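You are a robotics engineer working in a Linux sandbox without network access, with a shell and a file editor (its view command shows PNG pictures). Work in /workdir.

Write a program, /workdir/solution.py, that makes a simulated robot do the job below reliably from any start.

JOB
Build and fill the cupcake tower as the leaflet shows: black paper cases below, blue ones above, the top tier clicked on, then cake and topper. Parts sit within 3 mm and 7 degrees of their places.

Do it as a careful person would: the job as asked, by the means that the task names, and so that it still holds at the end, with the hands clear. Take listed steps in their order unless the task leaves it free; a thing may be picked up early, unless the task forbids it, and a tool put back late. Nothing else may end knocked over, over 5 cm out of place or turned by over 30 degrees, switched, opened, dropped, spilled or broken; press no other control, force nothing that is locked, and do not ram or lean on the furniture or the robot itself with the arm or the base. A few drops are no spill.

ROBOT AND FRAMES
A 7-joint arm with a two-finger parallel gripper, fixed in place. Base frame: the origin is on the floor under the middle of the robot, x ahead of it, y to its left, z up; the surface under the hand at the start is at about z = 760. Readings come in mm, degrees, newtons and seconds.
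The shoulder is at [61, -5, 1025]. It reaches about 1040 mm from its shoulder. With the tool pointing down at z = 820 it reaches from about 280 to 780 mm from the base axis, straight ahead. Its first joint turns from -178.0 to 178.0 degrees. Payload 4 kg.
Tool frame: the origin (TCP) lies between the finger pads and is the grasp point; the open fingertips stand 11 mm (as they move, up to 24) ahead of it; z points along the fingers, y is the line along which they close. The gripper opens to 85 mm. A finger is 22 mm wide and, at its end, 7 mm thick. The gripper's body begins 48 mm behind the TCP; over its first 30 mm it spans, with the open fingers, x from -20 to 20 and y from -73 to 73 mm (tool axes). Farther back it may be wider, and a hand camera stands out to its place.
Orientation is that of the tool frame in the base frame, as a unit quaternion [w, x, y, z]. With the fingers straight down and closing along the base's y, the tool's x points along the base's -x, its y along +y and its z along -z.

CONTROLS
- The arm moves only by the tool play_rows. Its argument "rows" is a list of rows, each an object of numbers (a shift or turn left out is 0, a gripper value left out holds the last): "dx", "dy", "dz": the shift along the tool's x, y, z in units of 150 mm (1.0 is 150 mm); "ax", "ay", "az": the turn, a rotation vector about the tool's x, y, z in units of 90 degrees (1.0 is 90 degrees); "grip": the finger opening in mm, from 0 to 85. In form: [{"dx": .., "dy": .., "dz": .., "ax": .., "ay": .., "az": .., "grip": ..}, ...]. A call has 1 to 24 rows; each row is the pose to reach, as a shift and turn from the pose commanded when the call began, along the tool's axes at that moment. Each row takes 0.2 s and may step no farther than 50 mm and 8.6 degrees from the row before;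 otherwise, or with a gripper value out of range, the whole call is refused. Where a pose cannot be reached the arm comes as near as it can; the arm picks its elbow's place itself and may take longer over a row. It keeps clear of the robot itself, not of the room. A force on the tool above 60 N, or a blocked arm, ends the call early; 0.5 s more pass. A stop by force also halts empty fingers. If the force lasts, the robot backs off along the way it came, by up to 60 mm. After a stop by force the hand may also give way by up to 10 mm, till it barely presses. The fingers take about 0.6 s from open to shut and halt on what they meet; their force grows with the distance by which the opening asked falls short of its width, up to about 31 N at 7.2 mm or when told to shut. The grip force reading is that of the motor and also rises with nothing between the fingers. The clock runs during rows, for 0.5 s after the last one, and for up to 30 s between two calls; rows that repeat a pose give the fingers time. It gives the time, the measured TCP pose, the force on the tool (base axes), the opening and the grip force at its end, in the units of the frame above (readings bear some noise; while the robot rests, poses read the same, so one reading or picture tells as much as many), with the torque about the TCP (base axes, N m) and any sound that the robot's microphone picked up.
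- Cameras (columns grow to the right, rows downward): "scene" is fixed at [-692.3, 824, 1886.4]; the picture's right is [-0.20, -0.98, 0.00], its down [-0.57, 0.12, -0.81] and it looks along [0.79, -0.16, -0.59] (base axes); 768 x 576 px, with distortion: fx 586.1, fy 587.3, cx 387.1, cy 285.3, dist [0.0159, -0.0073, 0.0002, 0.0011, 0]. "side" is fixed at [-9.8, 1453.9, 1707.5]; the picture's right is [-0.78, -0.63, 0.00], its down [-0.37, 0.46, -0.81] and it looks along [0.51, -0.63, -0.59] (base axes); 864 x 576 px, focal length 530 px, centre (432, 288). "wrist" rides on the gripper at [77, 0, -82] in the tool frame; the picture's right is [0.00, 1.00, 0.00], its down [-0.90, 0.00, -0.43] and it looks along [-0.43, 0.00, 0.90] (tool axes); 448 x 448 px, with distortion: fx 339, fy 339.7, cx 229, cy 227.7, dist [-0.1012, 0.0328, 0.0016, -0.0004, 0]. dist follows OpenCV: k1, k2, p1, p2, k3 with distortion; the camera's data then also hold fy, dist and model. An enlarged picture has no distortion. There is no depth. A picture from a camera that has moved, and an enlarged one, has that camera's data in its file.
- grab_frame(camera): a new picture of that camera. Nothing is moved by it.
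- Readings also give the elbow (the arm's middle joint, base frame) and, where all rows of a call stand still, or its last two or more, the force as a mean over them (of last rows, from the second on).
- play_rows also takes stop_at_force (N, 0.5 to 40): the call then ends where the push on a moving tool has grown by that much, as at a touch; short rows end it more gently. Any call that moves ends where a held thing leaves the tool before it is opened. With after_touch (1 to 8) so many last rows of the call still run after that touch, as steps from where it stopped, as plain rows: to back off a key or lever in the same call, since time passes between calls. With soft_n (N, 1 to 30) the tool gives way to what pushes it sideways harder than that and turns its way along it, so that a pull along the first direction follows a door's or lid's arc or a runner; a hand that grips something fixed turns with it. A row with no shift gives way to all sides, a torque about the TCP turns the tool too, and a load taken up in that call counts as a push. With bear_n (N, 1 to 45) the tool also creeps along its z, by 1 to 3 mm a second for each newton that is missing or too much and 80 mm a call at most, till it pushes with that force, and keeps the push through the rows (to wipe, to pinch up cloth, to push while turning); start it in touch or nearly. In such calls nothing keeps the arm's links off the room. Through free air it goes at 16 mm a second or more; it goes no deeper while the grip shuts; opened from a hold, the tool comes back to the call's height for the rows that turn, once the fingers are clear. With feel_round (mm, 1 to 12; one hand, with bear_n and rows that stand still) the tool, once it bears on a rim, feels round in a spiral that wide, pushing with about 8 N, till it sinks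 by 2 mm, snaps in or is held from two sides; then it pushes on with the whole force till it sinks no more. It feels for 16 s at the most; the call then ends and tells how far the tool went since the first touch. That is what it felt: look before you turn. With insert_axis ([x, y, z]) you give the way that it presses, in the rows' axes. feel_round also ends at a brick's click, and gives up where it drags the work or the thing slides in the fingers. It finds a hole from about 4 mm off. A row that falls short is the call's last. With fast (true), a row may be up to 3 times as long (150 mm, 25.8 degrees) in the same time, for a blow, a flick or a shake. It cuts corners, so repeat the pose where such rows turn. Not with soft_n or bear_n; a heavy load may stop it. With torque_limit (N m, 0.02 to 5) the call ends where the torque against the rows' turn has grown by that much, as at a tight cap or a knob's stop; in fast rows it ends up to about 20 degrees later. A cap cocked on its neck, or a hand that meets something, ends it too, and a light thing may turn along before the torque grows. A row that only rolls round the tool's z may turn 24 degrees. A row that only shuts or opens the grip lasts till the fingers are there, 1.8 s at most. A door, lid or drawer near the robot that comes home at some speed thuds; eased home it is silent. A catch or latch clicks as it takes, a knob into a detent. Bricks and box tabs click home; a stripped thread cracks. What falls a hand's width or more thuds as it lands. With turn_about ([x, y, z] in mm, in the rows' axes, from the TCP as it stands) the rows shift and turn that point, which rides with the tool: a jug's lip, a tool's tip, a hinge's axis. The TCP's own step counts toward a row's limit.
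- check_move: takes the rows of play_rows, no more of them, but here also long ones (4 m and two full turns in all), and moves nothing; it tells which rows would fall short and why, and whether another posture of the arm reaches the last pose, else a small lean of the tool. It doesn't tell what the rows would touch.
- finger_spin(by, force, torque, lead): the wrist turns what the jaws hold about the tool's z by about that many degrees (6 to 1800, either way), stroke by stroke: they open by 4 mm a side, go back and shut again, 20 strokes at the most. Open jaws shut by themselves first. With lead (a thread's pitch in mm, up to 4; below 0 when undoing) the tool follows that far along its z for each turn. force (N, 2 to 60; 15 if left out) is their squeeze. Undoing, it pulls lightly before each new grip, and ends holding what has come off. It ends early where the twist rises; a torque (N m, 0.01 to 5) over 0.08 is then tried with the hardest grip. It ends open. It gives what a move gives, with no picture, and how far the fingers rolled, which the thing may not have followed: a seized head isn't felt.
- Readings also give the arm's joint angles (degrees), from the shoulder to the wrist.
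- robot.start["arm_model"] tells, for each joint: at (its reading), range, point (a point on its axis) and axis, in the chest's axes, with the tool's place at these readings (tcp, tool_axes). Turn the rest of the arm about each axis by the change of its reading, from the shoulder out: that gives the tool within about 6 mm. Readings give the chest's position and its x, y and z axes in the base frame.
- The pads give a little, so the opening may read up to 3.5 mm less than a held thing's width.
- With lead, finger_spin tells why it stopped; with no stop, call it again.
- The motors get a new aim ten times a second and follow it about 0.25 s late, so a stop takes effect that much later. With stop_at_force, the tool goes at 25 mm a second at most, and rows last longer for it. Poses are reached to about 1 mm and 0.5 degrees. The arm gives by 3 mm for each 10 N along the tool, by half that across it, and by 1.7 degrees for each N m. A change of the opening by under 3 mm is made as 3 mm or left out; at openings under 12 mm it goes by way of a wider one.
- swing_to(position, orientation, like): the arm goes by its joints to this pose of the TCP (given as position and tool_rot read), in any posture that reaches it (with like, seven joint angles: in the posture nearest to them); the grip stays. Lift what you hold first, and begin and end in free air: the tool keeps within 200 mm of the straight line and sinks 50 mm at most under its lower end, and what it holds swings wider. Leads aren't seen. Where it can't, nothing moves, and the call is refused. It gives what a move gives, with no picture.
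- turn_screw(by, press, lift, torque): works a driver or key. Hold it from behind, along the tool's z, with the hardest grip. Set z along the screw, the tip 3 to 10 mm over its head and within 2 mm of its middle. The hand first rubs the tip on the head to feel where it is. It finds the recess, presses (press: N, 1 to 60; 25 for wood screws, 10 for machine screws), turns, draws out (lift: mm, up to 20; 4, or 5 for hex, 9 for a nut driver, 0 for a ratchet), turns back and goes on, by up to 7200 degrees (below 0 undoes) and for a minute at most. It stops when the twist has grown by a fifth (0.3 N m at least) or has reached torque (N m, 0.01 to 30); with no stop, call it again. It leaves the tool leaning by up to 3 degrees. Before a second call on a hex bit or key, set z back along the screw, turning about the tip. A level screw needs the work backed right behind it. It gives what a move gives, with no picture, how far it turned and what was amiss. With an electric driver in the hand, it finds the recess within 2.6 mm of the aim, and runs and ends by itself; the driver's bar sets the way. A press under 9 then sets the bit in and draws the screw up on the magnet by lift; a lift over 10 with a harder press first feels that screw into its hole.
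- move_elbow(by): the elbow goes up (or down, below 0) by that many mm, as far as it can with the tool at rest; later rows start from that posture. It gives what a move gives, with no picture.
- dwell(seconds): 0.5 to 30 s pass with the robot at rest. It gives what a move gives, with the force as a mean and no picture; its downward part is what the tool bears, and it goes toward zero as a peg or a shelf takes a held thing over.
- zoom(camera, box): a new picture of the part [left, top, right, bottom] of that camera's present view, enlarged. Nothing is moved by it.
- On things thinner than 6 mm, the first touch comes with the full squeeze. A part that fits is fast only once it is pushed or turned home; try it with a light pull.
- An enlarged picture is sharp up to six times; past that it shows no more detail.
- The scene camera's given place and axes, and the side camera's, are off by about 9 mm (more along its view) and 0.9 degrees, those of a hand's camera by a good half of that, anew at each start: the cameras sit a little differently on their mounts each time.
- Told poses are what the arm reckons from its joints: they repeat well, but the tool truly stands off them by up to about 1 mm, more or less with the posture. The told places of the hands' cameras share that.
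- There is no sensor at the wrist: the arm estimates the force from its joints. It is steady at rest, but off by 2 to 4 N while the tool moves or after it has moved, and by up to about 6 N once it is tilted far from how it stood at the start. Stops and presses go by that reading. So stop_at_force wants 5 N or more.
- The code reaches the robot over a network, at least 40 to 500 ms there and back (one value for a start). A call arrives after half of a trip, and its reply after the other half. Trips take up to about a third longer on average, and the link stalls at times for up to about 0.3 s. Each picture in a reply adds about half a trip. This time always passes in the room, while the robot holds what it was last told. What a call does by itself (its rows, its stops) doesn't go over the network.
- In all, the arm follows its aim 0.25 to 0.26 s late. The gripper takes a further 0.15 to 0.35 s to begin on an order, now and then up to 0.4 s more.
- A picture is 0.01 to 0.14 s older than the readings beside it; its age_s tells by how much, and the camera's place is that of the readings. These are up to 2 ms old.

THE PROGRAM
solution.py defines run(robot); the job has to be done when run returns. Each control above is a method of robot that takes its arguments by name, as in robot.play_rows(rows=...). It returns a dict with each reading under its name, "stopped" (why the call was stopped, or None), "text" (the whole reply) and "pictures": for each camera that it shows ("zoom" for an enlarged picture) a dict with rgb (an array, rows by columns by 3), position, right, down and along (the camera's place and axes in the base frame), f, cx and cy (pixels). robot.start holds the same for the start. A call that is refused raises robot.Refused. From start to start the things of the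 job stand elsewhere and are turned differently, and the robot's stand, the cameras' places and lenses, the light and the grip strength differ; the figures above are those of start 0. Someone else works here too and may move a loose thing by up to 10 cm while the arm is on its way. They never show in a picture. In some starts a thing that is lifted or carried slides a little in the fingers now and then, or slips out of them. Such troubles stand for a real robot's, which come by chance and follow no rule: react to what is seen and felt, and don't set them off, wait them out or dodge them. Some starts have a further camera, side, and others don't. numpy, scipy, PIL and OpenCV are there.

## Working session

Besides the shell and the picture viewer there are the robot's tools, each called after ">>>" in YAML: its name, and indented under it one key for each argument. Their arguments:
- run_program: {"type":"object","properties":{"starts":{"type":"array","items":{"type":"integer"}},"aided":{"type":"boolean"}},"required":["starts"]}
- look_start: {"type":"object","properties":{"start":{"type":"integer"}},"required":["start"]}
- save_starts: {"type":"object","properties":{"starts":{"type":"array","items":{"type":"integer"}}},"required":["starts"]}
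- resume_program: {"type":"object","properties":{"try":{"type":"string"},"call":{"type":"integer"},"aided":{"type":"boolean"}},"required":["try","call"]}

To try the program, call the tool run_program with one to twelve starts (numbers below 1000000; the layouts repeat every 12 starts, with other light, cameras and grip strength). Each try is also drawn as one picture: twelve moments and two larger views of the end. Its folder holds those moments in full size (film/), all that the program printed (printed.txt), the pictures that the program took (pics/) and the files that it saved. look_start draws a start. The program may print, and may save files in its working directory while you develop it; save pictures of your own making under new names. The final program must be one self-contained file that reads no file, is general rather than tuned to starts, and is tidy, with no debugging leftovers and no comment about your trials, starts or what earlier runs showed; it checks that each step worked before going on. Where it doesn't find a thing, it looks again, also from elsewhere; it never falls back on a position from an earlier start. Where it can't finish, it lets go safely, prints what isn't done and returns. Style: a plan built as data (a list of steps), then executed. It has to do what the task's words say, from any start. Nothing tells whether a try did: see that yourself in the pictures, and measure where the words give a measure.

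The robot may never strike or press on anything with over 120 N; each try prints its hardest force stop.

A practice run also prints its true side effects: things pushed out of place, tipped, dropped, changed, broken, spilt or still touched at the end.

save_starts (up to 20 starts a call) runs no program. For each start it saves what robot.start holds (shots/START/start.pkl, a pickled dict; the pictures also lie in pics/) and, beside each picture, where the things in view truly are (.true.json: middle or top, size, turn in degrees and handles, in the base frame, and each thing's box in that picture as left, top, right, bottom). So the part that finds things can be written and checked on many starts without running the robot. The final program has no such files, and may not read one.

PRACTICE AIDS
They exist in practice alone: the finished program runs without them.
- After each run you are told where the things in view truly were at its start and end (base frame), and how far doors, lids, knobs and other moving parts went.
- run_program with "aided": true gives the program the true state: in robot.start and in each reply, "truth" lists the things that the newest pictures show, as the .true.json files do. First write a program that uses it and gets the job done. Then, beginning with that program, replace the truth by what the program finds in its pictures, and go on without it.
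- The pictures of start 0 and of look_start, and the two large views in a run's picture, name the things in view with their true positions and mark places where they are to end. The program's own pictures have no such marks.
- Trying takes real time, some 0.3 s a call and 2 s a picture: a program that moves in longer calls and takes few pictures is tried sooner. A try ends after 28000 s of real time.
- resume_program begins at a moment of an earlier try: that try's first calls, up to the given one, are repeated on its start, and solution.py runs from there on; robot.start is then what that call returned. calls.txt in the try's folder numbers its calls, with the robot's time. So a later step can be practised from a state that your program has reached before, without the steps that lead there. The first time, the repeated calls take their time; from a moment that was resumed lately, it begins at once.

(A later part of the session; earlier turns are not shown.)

```bash
cd /workdir && cat src/a_geom.py src/b_shape.py src/c_kinds.py src/d_view.py
```

```text
import copy
import itertools
from collections import Counter
from dataclasses import dataclass, field, replace
from functools import cached_property

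import cv2
import numpy as np
from scipy.ndimage import distance_transform_edt, gaussian_filter1d, map_coordinates
from scipy.spatial.transform import Rotation

# ---------------------------------------------------------------- poses (4 x 4; mm, degrees)

X, Y, Z = np.eye(3)


def pose(at=(0, 0, 0), turn=(0, 0, 0)):
    """A pose from a place and a rotation vector."""
    T = np.eye(4)
    T[:3, :3] = Rotation.from_rotvec(np.asarray(turn, float), degrees=True).as_matrix()
    T[:3, 3] = at
    return T


def spin(angle):
    return pose(turn=Z * angle)


def placed(T, at):
    """The orientation of T at another place."""
    T = T.copy()
    T[:3, 3] = at
    return T


def raised(T, height):
    return placed(T, T[:3, 3] + Z * height)


def inv(T):
    return np.linalg.inv(T)


def apply(T, points):
    return np.asarray(points, float) @ T[:3, :3].T + T[:3, 3]


def turn_of(T):
    return Rotation.from_matrix(T[:3, :3]).as_rotvec(degrees=True)


def mended(T):
    """The true pose that is nearest to a slightly skewed one."""
    return pose(T[:3, 3], turn_of(T))


def norm(v):
    return np.linalg.norm(v, axis=-1)


def unit(v):
    return v / np.maximum(norm(v), 1e-9)[..., None]


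def angle_between(a, b):
    return np.degrees(2 * np.arctan2(norm(unit(a) - unit(b)), norm(unit(a) + unit(b))))


def tilt_of(T):
    return angle_between(T[:3, 2], Z)


def bearing(v):
    return np.degrees(np.arctan2(v[1], v[0]))


def heading(angle):
    angle = np.radians(angle)
    return np.stack([np.cos(angle), np.sin(angle), np.zeros_like(angle)], -1)


def wrap(angle, period=360.0):
    return (angle + period / 2) % period - period / 2


def aligned(T, axis):
    """T turned the shortest way, in place, so that its z lies along the axis."""
    turn = unit(np.cross(T[:3, 2], axis) + 1e-9 * T[:3, 0]) * angle_between(T[:3, 2], axis)
    return placed(pose(turn=turn) @ T, T[:3, 3])


def around(centre, radius, step):
    """Places on a level grid within the radius."""
    steps = np.arange(-(radius // step), radius // step + 1) * step
    offsets = np.stack(np.meshgrid(steps, steps, 0), -1).reshape(-1, 3)
    return centre + offsets[norm(offsets) <= radius]


def outside(*gaps):
    """Distance to a body from the distances to its square-set faces."""
    gaps = np.stack(gaps)
    return np.sqrt(np.sum(np.maximum(gaps, 0) ** 2, 0)) + np.minimum(gaps.max(0), 0)


# ---------------------------------------------------------------- shapes

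WHITE, RED, SKY, NAVY, BLACK, TAN, FLORAL, SHADE, BACKGROUND, CLOTH, UNKNOWN, TRIM = range(12)
PAINT = np.array([(225, 220, 215), (205, 35, 35), (130, 180, 210), (25, 30, 75), (35, 30, 35), (270, 225, 155),
                  (95, 125, 180), (150, 145, 140), (110, 120, 125), (15, 100, 240), (0, 0, 0), (0, 0, 0)], float)
PAINT = np.c_[PAINT, 130 * (np.arange(len(PAINT)) == FLORAL)]       # red, green, blue and how patterned it is


class Lathe:
    """A turned surface: corners (radius, height, colour of the stretch that follows), about the z of a frame.

    holes: (x, y, radius) of what is cut out. stripes: the width in degrees of four red stripes.
    """

    def __init__(self, corners, frame=np.eye(4), holes=(), stripes=0.0):
        corners = np.array(corners, float)
        self.corners, self.colours = corners[:, :2], corners[:-1, 2].astype(int)
        self.frame, self.into = frame, inv(frame)
        self.holes, self.stripes = holes, stripes

    def cast(self, eye, rays):
        """Distance to the first hit of each ray, and the colour there."""
        o, d = apply(self.into, eye), (rays @ self.into[:3, :3].T)[:, None, :]
        start, step = self.corners[:-1], np.diff(self.corners, axis=0)
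        nr, nz = unit(step)[:, 1], -unit(step)[:, 0]
        level = nr * start[:, 0] + nz * start[:, 1]
        rest = level - nz * o[2]
        a = nr ** 2 * (d[..., 0] ** 2 + d[..., 1] ** 2) - (nz * d[..., 2]) ** 2
        b = nr ** 2 * (o[0] * d[..., 0] + o[1] * d[..., 1]) + rest * nz * d[..., 2]
        c = nr ** 2 * (o[0] ** 2 + o[1] ** 2) - rest ** 2
        root = np.sqrt(np.maximum(b * b - a * c, 0))
        t = np.stack([-b - root, -b + root]) / np.where(np.abs(a) < 1e-12, 1e-12, a)
        x, y, z = (o[k] + t * d[..., k] for k in range(3))
        r = np.hypot(x, y)
        share = ((r - start[:, 0]) * step[:, 0] + (z - start[:, 1]) * step[:, 1]) / norm(step) ** 2
        hit = (t > 0) & (share >= 0) & (share <= 1) & (np.abs(nr * r + nz * z - level) < 1e-2)
        for hx, hy, radius in self.holes:
            hit &= np.hypot(x - hx, y - hy) > radius
        t = np.where(hit, t, np.inf).min(axis=0)
        depth, colour = t.min(axis=1), self.colours[t.argmin(axis=1)]
        if self.stripes:
            p = o + np.where(np.isfinite(depth), depth, 0)[:, None] * d[:, 0]
            colour = np.where(np.abs(wrap(bearing(p.T), 90)) < self.stripes / 2, RED, colour)
        return depth, colour

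    def edges(self, eye, spacing):
        """Where edges may show from the eye: rows of (place along the profile, azimuth, runs round the axis)."""
        o, rows = apply(self.into, eye), []
        for i, (r, z) in enumerate(self.corners):
            count = int(min(2 * np.pi * r / spacing, 120))
            rows += [(i, 2 * np.pi * k / count, 1) for k in range(count)]
        for i, (start, step) in enumerate(zip(self.corners, np.diff(self.corners, axis=0))):
            if abs(step[1]) > 1e-6:
                reach = (start[0] + step[0] / step[1] * (o[2] - start[1])) / max(np.hypot(o[0], o[1]), 1e-6)
                count = int(round(norm(step) / spacing)) * (abs(reach) < 1)
                rows += [(i + (k + .5) / count, np.arctan2(o[1], o[0]) + side * np.arccos(reach), 0)
                         for k in range(count) for side in (-1, 1)]
            if self.stripes:
                rows += [(i + .5, np.radians(90 * k + side * self.stripes / 2), 0) for k in range(4) for side in (-1, 1)]
        return np.array(rows).reshape(-1, 3)

    def points(self, along, azimuth):
        r, z = (np.interp(along, np.arange(len(self.corners)), column) for column in self.corners.T)
        return apply(self.frame, np.stack([r * np.cos(azimuth), r * np.sin(azimuth), z], -1))


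def cast(lathes, T, eye, rays):
    """First hits of rays on a shape that stands at T."""
    depth, colour = np.full(len(rays), np.inf), np.full(len(rays), BACKGROUND)
    eye, rays = apply(inv(T), eye), rays @ inv(T)[:3, :3].T
    for lathe in lathes:
        d, c = lathe.cast(eye, rays)
        depth, colour = np.minimum(d, depth), np.where(d < depth, c, colour)
    return depth, colour


# ---------------------------------------------------------------- the parts (origin under the middle, z up)

WELL_RADIUS, WELL_DEPTH, PEG_SIDE, PEG_HEIGHT = 19.4, 5.0, 14.0, 12.0


@dataclass
class Hold:
    """Where the fingers take a part."""
    height: float
    width: float
    dip: float              # how far the fingertips reach past that height
    squeeze: float = 0.0    # the opening that is asked for
    sides: tuple = None     # the turns about its axis from which it can be taken; None: any
    rolls: tuple = (0,)     # a ring between the fingers can roll, and can be taken rolled by so much
    shifts: tuple = (0,)    # how far from the middle of the fingers it may be taken


@dataclass(eq=False)
class Kind:
    name: str
    lathes: list            # how it looks
    solids: list            # the room it takes: cylinders (radius, from height, to height)
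    holds: tuple = ()       # the best one first
    rests: tuple = ()       # how else than upright it may rest: (tilt, height of the origin, turn about its axis)
    yaws: tuple = (0,)      # the turns about its axis at which its outline differs
    beads: list = None      # red spots on top, which show how it is turned
    soft: bool = False
    twins: tuple = ()       # other poses in which it looks much the same

    @property
    def shows_turn(self):
        return len(self.yaws) > 1 or self.beads is not None

    @property
    def height(self):
        return max(top for _, _, top in self.solids)

    @property
    def size(self):
        return np.hypot(max(radius for radius, _, _ in self.solids), self.height / 2)


@dataclass(eq=False)
class Thing:
    kind: Kind
    pose: np.ndarray
    seated: bool = False

    @property
    def middle(self):
        return apply(self.pose, Z * self.kind.height / 2)

    def distance(self, points):
        """How far the points are outside it."""
        p = apply(inv(self.pose), points)
        r = np.hypot(p[..., 0], p[..., 1])
        return np.min([outside(r - radius, np.abs(p[..., 2] - (low + high) / 2) - (high - low) / 2)
                       for radius, low, high in self.kind.solids], axis=0)

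    def hull(self, margin=0.0):
        """Points all over it."""
        return apply(self.pose, [r * heading(a) + Z * z for radius, low, high in self.kind.solids
                                 for r in np.arange(radius + margin, 0, -22) for z in (low, (low + high) / 2, high + margin)
                                 for a in np.linspace(0, 360, max(6, int(r / 2.5)), endpoint=False)])


def wells(count, radius, first):
    return [radius * heading(first + 360 / count * k) for k in range(count)]


def square_peg(height):
    return [(10, height, UNKNOWN), (10, height + PEG_HEIGHT, UNKNOWN), (0, height + PEG_HEIGHT, UNKNOWN)]


def plate(radius, low, high):
    return [(0, low, SHADE), (radius, low, RED), (radius, high, RED), (radius - .45, high, WHITE)]


def tier(radius, top, hub, places):
    body = plate(radius, top - 10, top) + [(16.5, top, UNKNOWN), (16.5, hub, UNKNOWN)] + square_peg(hub)
    well = [(0, top - WELL_DEPTH, SKY), (WELL_RADIUS, top - WELL_DEPTH, SHADE), (WELL_RADIUS, top, SHADE)]
    return [Lathe(body, holes=[(x, y, WELL_RADIUS) for x, y, _ in places])] + [Lathe(well, pose(p)) for p in places]


def pillar(name, band, peg):
    body = [(0, 0, SHADE), (16, 0, WHITE), (16, 16, WHITE), (13.5, 20.5, WHITE), (13.5, 26.1, band),
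            (13.5, 42.1, WHITE), (13.5, 51.8, WHITE), (16, 56, WHITE), (16, 62.2, WHITE)]
    return Kind(name, [Lathe(body + peg)], [(16, 0, 62), (10, 62, peg[-1][1])], [Hold(59, 32, 19)], [(90, 16, 0)])


def cupcake(name, case, icing):
    paper = [(0, .5, case), (17.95, .5, case), (22.35, 28.4, icing), (0, 28.4, icing)]
    swirl = [(20, -3, icing), (22.5, 2.3, icing), (21.2, 5.2, icing), (16.7, 10.5, UNKNOWN), (17, 17, UNKNOWN),
             (12, 20, TRIM), (0, 20, TRIM)]
    rope = np.array([(-3.3, 3.65, 50.05), (1, 11.65, 50), (6.5, -2.1, 47.5), (13.3, -8.7, 43.5)])
    return Kind(name, [Lathe(paper), Lathe(swirl, pose((-.75, 0, 30), (5, -.8, 0)))], [(23, 0, 40), (19, 40, 55)],
                [Hold(30, 45, 16, 40.7)], [(81, 17.5, 0)], beads=rope, soft=True)


def life_ring():
    tube = [(13 + 5 * x, 4.05 * y, WHITE) for x, y, _ in heading(np.arange(10, 371, 20))]
    stick = [(0, 0, WHITE), (2, 0, WHITE), (2, 5, UNKNOWN), (2, 18, WHITE), (2, 33, WHITE)]       # partly in a stand
    return [Lathe(tube, pose(Z * 50, X * 90) @ spin(45), stripes=40), Lathe(stick)]


BOTTOM_WELLS, MIDDLE_WELLS = wells(6, 76.1, 0), wells(4, 52.1, 45)
BOTTOM = Kind("bottom tier", tier(104.65, 28, 36, BOTTOM_WELLS), [(105, 0, 28), (16, 28, 36), (10, 36, 48)], yaws=range(0, 60, 12))
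MIDDLE = Kind("middle tier", tier(78.6, 10, 24, MIDDLE_WELLS), [(79, 0, 10), (16, 10, 24), (10, 24, 36)],
              [Hold(19, 32, 6)], yaws=range(0, 90, 15))
TOP = Kind("top tier", [Lathe(plate(42.5, 12, 20) + [(6.4, 20, WHITE), (6.4, 38, WHITE), (4.4, 40, WHITE), (0, 40, WHITE)])],
           [(16, 0, 12), (43, 12, 20), (6.4, 20, 40)], [Hold(33, 13, 10)], [(25, 0, 0)])
RED_PILLAR = pillar("red banded pillar", RED, square_peg(62.2))
BLUE_PILLAR = pillar("blue banded pillar", NAVY, [(6.6, 62.2, WHITE), (6.6, 69, WHITE), (4.6, 71.2, WHITE), (0, 71.2, WHITE)])
CHOCOLATE = cupcake("cupcake in a black case", BLACK, TAN)
VANILLA = cupcake("cupcake in a blue case", FLORAL, WHITE)
CAKE = Kind("cake", [Lathe([(0, 0, SHADE), (27.55, 0, UNKNOWN), (29.5, 1.5, UNKNOWN), (28.9, 2.6, SHADE), (27.55, 3.9, WHITE),
                            (27.55, 39, WHITE), (26, 42.5, WHITE), (23, 44, WHITE), (2.55, 44, BLACK), (0, 44, BLACK)])],
            [(28.5, 0, 44)], [Hold(26, 55, 16, 49.5)], [(14, 3, 0), (90, 27.5, 0)], soft=True)
TOPPER = Kind("topper", life_ring(), [(2, 0, 32), (18, 32, 68)],
              [Hold(50, 8.3, 14, 3, (0, 180)), Hold(50, 36, 8, 31, (90, 270), (0, 15, -15)),
               Hold(50, 36, 2, 31, (90, 270), (0, 15, -15, 30, -30, 45, -45), (0, 9, -9))],
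              [(88, 3, 90), (76, 4, 0)], range(0, 180, 22),
              twins=[pose(Z * 50, Y * turn) @ pose(-Z * 50) for turn in (90, 180, 270)])


# ---------------------------------------------------------------- pictures

class View:
    """An enlarged (so undistorted) picture with its camera."""

    def __init__(self, picture, mount=np.eye(4), hidden=(), white=None, blur=4.0):
        self.told = np.eye(4)
        axes = np.array([picture[k] for k in ("right", "down", "along")], float).T
        self.told[:3, :3], self.told[:3, 3] = Rotation.from_matrix(axes).as_matrix(), picture["position"]
        self.camera = self.told @ mount
        self.f, self.centre = picture["f"], np.array([picture["cx"], picture["cy"]]) - .5
        self.rgb = np.ascontiguousarray(picture["rgb"])
        self.white, self.blur = self.palest() if white is None else white, blur
        self.open = np.zeros(self.rgb.shape[:2], np.uint8)
        self.open[3:-3, 3:-3] = 1
        for corners in hidden:
            self.open[self.covered(corners)] = 0

    def covered(self, corners):
        """The pixels on which the convex body with these corners lies."""
        hull = cv2.convexHull(np.int32(np.clip(self.project(corners), -2e4, 2e4)))
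        return cv2.fillConvexPoly(np.zeros(self.open.shape, np.uint8), hull, 1) > 0

    @property
    def eye(self):
        return self.camera[:3, 3]

    def project(self, points, camera=None):
        p = apply(inv(self.camera if camera is None else camera), points)
        return self.centre + self.f * p[..., :2] / np.maximum(p[..., 2:], 1.0)

    def rays(self, pixels):
        d = (pixels - self.centre) / self.f
        return unit(np.concatenate([d, np.ones_like(d[..., :1])], -1)) @ self.camera[:3, :3].T

    def index(self, pixels):
        h, w = self.open.shape
        return np.clip(pixels[..., 1] + .5, 0, h - 1).astype(int), np.clip(pixels[..., 0] + .5, 0, w - 1).astype(int)

    def shows(self, pixels):
        return self.open[self.index(pixels)] > 0

    def colours(self, pixels):
        where = [pixels[..., 1], pixels[..., 0]]
        return np.stack([map_coordinates(self.rgb[..., k], where, np.float32, order=1, mode="nearest")
                         for k in range(3)], -1)

    def palest(self):
        """The colour cast, from the palest pixels that aren't burnt out."""
        rgb = self.rgb[::3, ::3].reshape(-1, 3)
        rgb = rgb[rgb.max(axis=1) < 250]
        white = rgb[rgb.min(axis=1) >= np.percentile(rgb.min(axis=1), 90)].mean(axis=0) + 1
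        return white / white.max()

    @cached_property
    def likeness(self):
        """For each pixel and each colour of the shapes, how alike they are (0 to 255); also for cloth and wood."""
        r, g, b = np.moveaxis(cv2.GaussianBlur(self.rgb, (0, 0), .9) / self.white.astype(np.float32) + 12, -1, 0)
        light = np.maximum(np.maximum(r, g), b)
        warm, green = (r - b) / light, (g - (r + b) / 2) / light

        def ramp(value, none, full):
            return np.clip((value - none) / (full - none), 0, 1)

        def near(mask):
            return ramp(cv2.GaussianBlur(mask, (0, 0), self.blur), 0, .12)

        like = {WHITE: ramp(warm, -.3, -.15) * ramp(warm, .33, .2) * ramp(light, 85, 125) * ramp(green, -.15, -.07),
                RED: ramp(green, -.04, -.13) * ramp(warm, .1, .3),
                SKY: ramp(warm, -.65, -.55) * ramp(warm, -.12, -.22) * ramp(green, -.04, -.01) * ramp(light, 80, 115),
                NAVY: ramp(light, 165, 115) * ramp(warm, .3, .15) * ramp(green, 0, -.04),
                BLACK: ramp(light, 135, 90) * ramp(warm, -.45, -.15),
                FLORAL: ramp(warm, -.72, -.58) * ramp(warm, .12, -.05) * ramp(light, 40, 65),
                TAN: ramp(warm, .17, .3) * ramp(green, -.13, -.06) * ramp(light, 65, 95),
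                CLOTH: ramp(warm, -.45, -.6)}
        like[BACKGROUND] = np.maximum(like[CLOTH], like[TAN])
        like[UNKNOWN] = near(ramp(like[BACKGROUND], .5, .2))
        like[TRIM] = near(like[RED]) * near(ramp(light, 125, 85) * (1 - like[RED]) * (1 - like[CLOTH]))
        return np.stack([np.uint8(255 * like.get(colour, 0 * light)) for colour in range(len(PAINT))], -1)


def share(views, points, colour):
    """How much the points look like the colour, as a mean over the views that show them."""
    total, count = np.zeros((2, *points.shape[:-1]))
    for view in views:
        index = view.index(view.project(points))
        total += view.open[index] * (view.likeness[(*index, colour)] / 255)
        count += view.open[index]
    return total / np.maximum(count, 1)


def trace(view, lathes, T, others, pixels):
    """What the model shows at the pixels: distance to the shape, and colour; UNKNOWN where others are in front."""
    rays = view.rays(pixels)
    depth, colour = cast(lathes, T, view.eye, rays)
    own = np.isfinite(depth)
    nearest = depth
    for other in others:
        d, c = cast(other.kind.lathes, other.pose, view.eye, rays)
        colour, own = np.where(d < nearest, c, colour), own & (d >= nearest)
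        nearest = np.minimum(d, nearest)
    return nearest, np.where(view.shows(pixels), colour, UNKNOWN), own


def outline(view, lathes, T, others=(), spacing=2.0):
    """The edges that a shape at T should show: points on the shape, pixels, normals, colour steps."""
    eye = apply(inv(T), view.eye)
    rows = [lathe.edges(eye, spacing) for lathe in lathes]
    points = np.vstack([lathe.points(e[:, 0], e[:, 1]) for lathe, e in zip(lathes, rows)])
    onward = np.vstack([lathe.points(e[:, 0] + .01 * (1 - e[:, 2]), e[:, 1] + .01 * e[:, 2])
                        for lathe, e in zip(lathes, rows)])
    pixels = view.project(apply(T, points))
    normals = unit(view.project(apply(T, onward)) - pixels)[:, ::-1] * [1, -1]
    distance = norm(apply(T, points) - view.eye)
    scale = (view.f / distance)[:, None]
    keep = view.shows(pixels) & (trace(view, lathes, T, others, pixels)[0] > distance - 1.5)
    for other in others:
        keep &= other.distance(apply(T, points)) > -2
    points, pixels, normals, scale = points[keep], pixels[keep], normals[keep], scale[keep]
    (a, far_a), (b, far_b) = ([trace(view, lathes, T, others, pixels + side * gap * scale * normals)[1]
                               for gap in (.06, .8)] for side in (1, -1))
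    for side, colours in ((1, (a, far_a)), (-1, (b, far_b))):
        beyond = view.likeness[view.index(pixels + side * (spacing + 1) * scale * normals)]
        ground = np.select([beyond[:, CLOTH] > 128, beyond[:, WHITE] > 200], [CLOTH, WHITE], BACKGROUND)
        for colour in colours:
            colour[:] = np.where(colour == BACKGROUND, ground, colour)
    near_step, far_step = PAINT[a] - PAINT[b], PAINT[far_a] - PAINT[far_b]
    wood_step = np.subtract(*(PAINT[np.where(colour == BACKGROUND, TAN, colour)] for colour in (a, b)))
    steps = np.stack([unit(near_step + far_step), .7 * unit(wood_step)], 1)     # wood may be brighter than a shaded part
    lit = np.maximum(*(view.colours(pixels + side * scale * normals).max(axis=1) for side in (1, -1))) > 40
    good = lit & (np.max([a, b, far_a, far_b], axis=0) < UNKNOWN) & (np.minimum(norm(near_step), norm(far_step)) > 70)
    good &= (angle_between(near_step, far_step) < 42) & ((np.minimum(a, b) != SKY) | (np.maximum(a, b) != FLORAL))
    return points[good], pixels[good], normals[good], steps[good], scale[good, 0]


def find_edges(view, pixels, normals, steps, scale, reach):
    """Searches across each expected edge; gives the offset (pixels) and the strength of the best step in colour."""
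    half = max(reach * np.median(scale), 2.5)
    pitch = max(half / 16, .5)
    offsets = np.arange(-int(half / pitch) - 6, int(half / pitch) + 7) * pitch
    along = normals[:, ::-1] * [1, -1] * np.maximum(.5 * scale, 1)[:, None]
    lines = pixels[:, None] + offsets[:, None] * normals[:, None]
    patterned = steps[:, 0, 3] != 0
    most = 4 if patterned.any() else 1
    band = np.array([view.colours(lines + k * along[:, None]) for k in range(-most, most + 1)])
    profile = np.dstack([band[most - 1:most + 2].mean(axis=0), 2.5 * band[..., 0].std(axis=0)])
    profile[patterned, :, :3] = band[:, patterned].mean(axis=0)
    width = max(1.0, 1.5 * pitch) / pitch
    slope = gaussian_filter1d(np.einsum("nkc,nsc->snk", profile, steps), width, order=1, mode="nearest").max(axis=0) * width * 2.5
    peaks = (slope >= np.roll(slope, 1, 1)) & (slope >= np.roll(slope, -1, 1)) & (np.abs(offsets) <= half)
    rated = np.where(peaks & view.shows(lines), np.minimum(slope, 90 + .2 * slope), 0) * np.exp(-(offsets / half) ** 2)
    best, n = np.clip(rated.argmax(axis=1), 1, len(offsets) - 2), np.arange(len(pixels))
    low, mid, high = slope[n, best - 1], slope[n, best], slope[n, best + 1]
    shift = np.clip(.5 * (high - low) / np.maximum(2 * mid - low - high, 1e-6), -1, 1)
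    return offsets[best] + shift * pitch, np.where(rated[n, best] > 0, mid, 0)
```

```bash
cd /workdir && cat src/e_fit.py src/f_find.py
```

```text
def match_edges(view, kind, T, others, reach):
    """Points of the shape, the pixels at which they are found, the normals, pixels per mm, and which were found."""
    spacing = np.clip(reach * .6, 2.5 * norm(T[:3, 3] - view.eye) / view.f, kind.size / 8)
    points, pixels, normals, steps, scale = outline(view, kind.lathes, T, others, spacing)
    offset, strength = find_edges(view, pixels, normals, steps, scale, reach) if len(points) else (scale, scale)
    return points, pixels + offset[:, None] * normals, normals, scale, strength > 16


def match_beads(view, kind, T):
    """The same for the beads; each counts as several edge points along both axes of the picture."""
    eye = apply(inv(T), view.eye)
    whole = view.shows(view.project(apply(T, around(kind.beads[:, None], 3, 3)))).all(axis=1)
    beads = kind.beads[whole & (unit(eye - kind.beads)[:, 2] > .55)]
    pixels, scale = view.project(apply(T, beads)), view.f / norm(eye - beads)
    disc = around(np.zeros(3), 3.9, .3)[:, :2] * scale[:, None, None]
    for _ in range(5):
        red = view.likeness[(*view.index(pixels[:, None] + disc), RED)] / 255
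        pixels = pixels + np.sum(disc * red[..., None], axis=1) / (red.sum(axis=1)[:, None] + 1)
    rows = np.repeat(np.arange(len(beads)), 8)
    return beads[rows], pixels[rows], np.eye(2)[np.arange(len(rows)) % 2], scale[rows], red.mean(axis=1)[rows] > .1


def bead_turn(views, kind, T, reach):
    """The turn about its axis with which a shape's beads show best, the shape being up to so far from T."""
    yaws, shifts = np.arange(0, 360, 5), around(np.zeros(3), min(reach, 6), 1.2)
    points = np.array([apply(T @ spin(yaw), kind.beads + shifts[:, None]) for yaw in yaws])
    scores = np.max(share(views, points, RED).mean(axis=2) - .02 * norm(shifts), axis=1)
    scores = gaussian_filter1d(scores, 1, mode="wrap")
    return yaws[scores.argmax()] * (scores.max() > scores[0] + .1)


def nudged(T, frame, change):
    """T shifted and turned by six numbers along the axes, and about the origin, of a frame."""
    return frame @ pose(change[:3], change[3:6]) @ inv(frame) @ T


def fit(views, kind, T, frame, slack, reaches, others=(), mount=None):
    """Moves a shape until its edges meet those in the views.

    slack: how far each of the six numbers of the change is expected to go. With a mount, the camera's place
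    on the hand is fitted too. Gives the pose, the share of the expected edges that were met (not a number
    if the shape is hidden), and the mount.
    """
    slack = np.r_[slack, [8, 8, 12, 1, 1, 1] if mount is not None else []]
    free, change, met = slack > 0, np.zeros(len(slack)), 0.0

    def spread(values):
        full = np.zeros(len(slack))
        full[free] = values * slack[free]
        return full

    def camera(view, change):
        return view.camera if mount is None else view.told @ mount @ pose(change[6:9], change[9:])

    for reach in reaches:
        matches = []
        if kind.beads is not None and 1 < reach < 6:
            T = T @ spin(bead_turn(views, kind, nudged(T, frame, change), reach))
        for view in views:
            view.camera = camera(view, change)
            matches.append((view, *match_edges(view, kind, nudged(T, frame, change), others, reach)))
            if kind.beads is not None and reach < 6:
                matches.append((view, *match_beads(view, kind, nudged(T, frame, change))))
        seen = np.concatenate([[], *(m[-1] for m in matches)]) > 0
        if seen.sum() < 6:
            met = 0.0 if len(seen) > 12 else np.nan
            continue

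        def misses(values):
            change = spread(values)
            S = nudged(T, frame, change)
            return np.concatenate([np.sum((view.project(apply(S, points), camera(view, change)) - found) * normals, 1) / scale
                                   for view, points, found, normals, scale, _ in matches])

        values, noise = change[free] / slack[free], max(reach / 4, .2)
        for _ in range(5):
            miss = misses(values)
            J = np.stack([(misses(values + 1e-3 * e) - miss) * 1e3 for e in np.eye(len(values))], 1)
            weight = seen / (1 + (miss / noise) ** 2) / (3 * noise) ** 2
            values = values - np.linalg.solve(J.T * weight @ J + np.eye(len(values)), J.T * weight @ miss + values)
        change = spread(values)
        tolerance = np.concatenate([.45 + .6 / m[4] for m in matches])
        met = np.mean(seen & (np.abs(misses(values)) < tolerance))
    if mount is not None:
        for view in views:
            view.camera = camera(view, change)
        mount = mount @ pose(change[6:9], change[9:])
    return nudged(T, frame, change), met, mount


# ---------------------------------------------------------------- finding the parts

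def rate(views, kind, stance, places, ring=True, samples=17):
    """How well a part fits the colours of the views, from 0 to 1, with its middle over each of the places.

    stance: its pose with the middle over the origin. ring: the table should show all round it.
    """
    hits, counts = np.zeros((2, len(places), len(PAINT)))
    middles = places + apply(stance, Z * kind.height / 2)
    steps = np.linspace(-1, 1, samples) * (kind.size + 6)
    square = np.stack(np.meshgrid(steps, steps), -1).reshape(-1, 2)
    for view in views:
        pixels = view.project(middles)
        depth = apply(inv(view.camera), middles)[:, 2]
        shown = np.flatnonzero(view.shows(pixels) & (depth > 60) & (view.f * kind.size / depth > 22))
        tiles = np.floor(pixels[shown] / (.2 * view.f)) @ [1, 1000]
        for tile in np.unique(tiles):
            group = shown[tiles == tile]
            model = group[norm(pixels[group] - pixels[group].mean(axis=0)).argmin()]
            offsets = square * view.f / depth[model] * norm(middles[model] - view.eye) / depth[model]
            colour = cast(kind.lathes, pose(places[model]) @ stance, view.eye, view.rays(pixels[model] + offsets))[1]
            near = cv2.dilate(np.uint8(colour != BACKGROUND).reshape(samples, -1), np.ones((1 + 2 * ring,) * 2)).ravel() > 0
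            used = near & (colour != UNKNOWN) & (colour != SHADE)
            index = view.index(pixels[group, None] + offsets[used])
            sort = np.eye(len(PAINT))[colour[used]]
            counts[group] += view.open[index] @ sort
            hits[group] += view.open[index] * (view.likeness[(*index, colour[used])] / 255) @ sort
    weight = counts / (counts + 4 + .06 * counts.sum(axis=1, keepdims=True))
    score = np.exp(np.sum(weight * np.log(.02 + hits / np.maximum(counts, 1)), 1) / np.maximum(weight.sum(axis=1), 1e-6))
    return score * (counts.sum(axis=1) > 25)


def stances(kind, upright):
    """The ways in which a part may rest with its middle over the origin."""
    if upright:
        return [spin(yaw) for yaw in kind.yaws]
    ways = [spin(yaw) @ pose(Z * height, Y * tilt) @ spin(roll)
            for tilt, height, roll in kind.rests for yaw in range(0, 360, 20 if tilt > 45 else 45)]
    return [pose(apply(way, Z * kind.height / 2) * [-1, -1, 0]) @ way for way in ways]


def guesses(views, kind, places, upright, most):
    """The likeliest poses of a part over the places."""
    ways = stances(kind, upright)
    if ways:
        places = places[share(views, places + apply(ways[0], Z * kind.height * (.7 if upright else .5)), UNKNOWN) > .6]
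    if not ways or not len(places):
        return []
    scores = np.array([rate(views, kind, way, places) for way in ways])
    best, found = scores.max(axis=0), []
    while len(found) < most and best.max() > .42:
        i = best.argmax()
        found.append(pose(places[i]) @ ways[scores[:, i].argmax()])
        best[norm(places - places[i]) < .8 * kind.size] = 0
    return found


def refine(views, kind, T, others, slack=(6, 6, 5, 6, 6, 10), reaches=(9, 5, 2.5, 1.2)):
    """A part's pose, fitted to the nearest views, and how sure that is, from 0 to 1."""
    middle = apply(T, Z * kind.height / 2)
    if len(views) > 2:
        views = sorted((view for view in views if view.shows(view.project(middle))), key=lambda view: norm(view.eye - middle))[:4]
    others = [other for other in others if norm(other.middle - middle) < other.kind.size + kind.size + 40]
    return fit(views, kind, T, placed(T, middle), np.array(slack) * [1, 1, 1, 1, 1, kind.shows_turn], reaches, others)[:2]


def overlap(a, b):
    return min(a.distance(b.hull()).min(), b.distance(a.hull()).min()) < -6 or norm(a.middle - b.middle) < 20


def find(views, wanted, places, known, earlier=()):
    """Looks for so many parts of each kind: where they were earlier, then standing upright, then resting otherwise."""
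    found, maybe = [], []
    for upright, needed in ((None, .58), (True, .62), (False, .35)):
        missing = wanted - Counter(thing.kind for thing in found)
        for thing in known + found:
            places = places[thing.distance(places + Z * 15) > 5]
        for kind, count in missing.items():
            poses = ([thing.pose for thing in earlier if thing.kind is kind] if upright is None else
                     guesses(views, kind, places, upright, count + 5))
            for T in poses + [T @ twin for T in poses for twin in kind.twins if tilt_of(T @ twin) < 110 and tilt_of(T) > 45]:
                T, met = refine(views, kind, T, known + found)
                alike = rate(views, kind, T, np.zeros((1, 3)))[0]
                if alike > .55 and met > 0:
                    maybe.append((met * alike ** 2, met, Thing(kind, T)))
        for _, met, thing in sorted(maybe, key=lambda entry: -entry[0]):
            if met > needed and missing[thing.kind] and not any(overlap(thing, other) for other in known + found):
                found.append(thing)
                missing[thing.kind] -= 1
    return found


def peg_scores(views, T, yaws):
    """How strongly the edges of a square peg that stands at T show, for each turn of it."""
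    half, top = PEG_SIDE / 2, PEG_HEIGHT
    s = np.linspace(-.8, .8, 9)[:, None]
    # each edge: its middle, half its length, and the normals of the two faces that meet there
    edges = [((half - 1.5, 0, top), Y * (half - 1.5), Z, X + Z), ((half, 0, top - 1.5), Y * half, X + Z, X),
             ((half, 0, 0), Y * half, X, X), ((half, half, top / 2 - .8), Z * (top / 2 - .8), X, Y)]
    scores = np.zeros(len(yaws))
    for view in views:
        scale = view.f / norm(view.eye - T[:3, 3])
        grey = np.log(cv2.GaussianBlur(view.rgb.mean(axis=2), (0, 0), max(.15 * scale, .7)) + 20)
        for i, yaw in enumerate(yaws):
            for side in range(4):
                S = T @ spin(yaw + 90 * side)
                eye = apply(inv(S), view.eye)
                for middle, run, *faces in edges:
                    line = view.project(apply(S, middle + s * run))
                    if max(unit(eye - middle) @ face for face in faces) > .05 and view.shows(line).all():
                        normal = unit(line[-1] - line[0])[::-1] * [1, -1]
                        band = line[:, None] + np.linspace(-.75, .75, 7)[:, None] * scale * normal
                        profile = map_coordinates(grey, [band[..., 1], band[..., 0]], order=1)
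                        step = np.abs(np.median(profile[:, 2:] - profile[:, :-2], axis=0)).max()
                        scores[i] += np.sqrt(step) * norm(line[-1] - line[0]) / scale
    return scores


def leaflet_foot(views, centre):
    """The table's frame, from the straight edge between cloth and paper behind the bottom tier; and how clear that is."""
    def step(along, normal, at):
        points = at + along
        return share(views, points - 4 * normal, CLOTH) * share(views, points + 4 * normal, WHITE)

    angles, distances = bearing(centre) + np.arange(-80, 80), np.arange(110, 300, 2.0)
    normals = heading(angles)[:, None, None]
    scores = step(np.cross(normals, Z) * np.arange(-130, 131, 10)[:, None], normals,
                  centre + normals * distances[:, None, None]).mean(axis=2)
    i, j = np.unravel_index(gaussian_filter1d(scores, 1).argmax(), scores.shape)
    table = pose(centre + heading(angles[i]) * distances[j], Z * (angles[i] - 90))
    aside = np.arange(-360, 361, 4.0)
    paper = step(aside[:, None] * table[:3, 0], table[:3, 1], table[:3, 3]) - .3
    middle = aside[np.convolve(paper, np.ones(int(LEAFLET_WIDTH / 4)), "same").argmax()]
    return table @ pose(X * middle), scores[i, j]
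```

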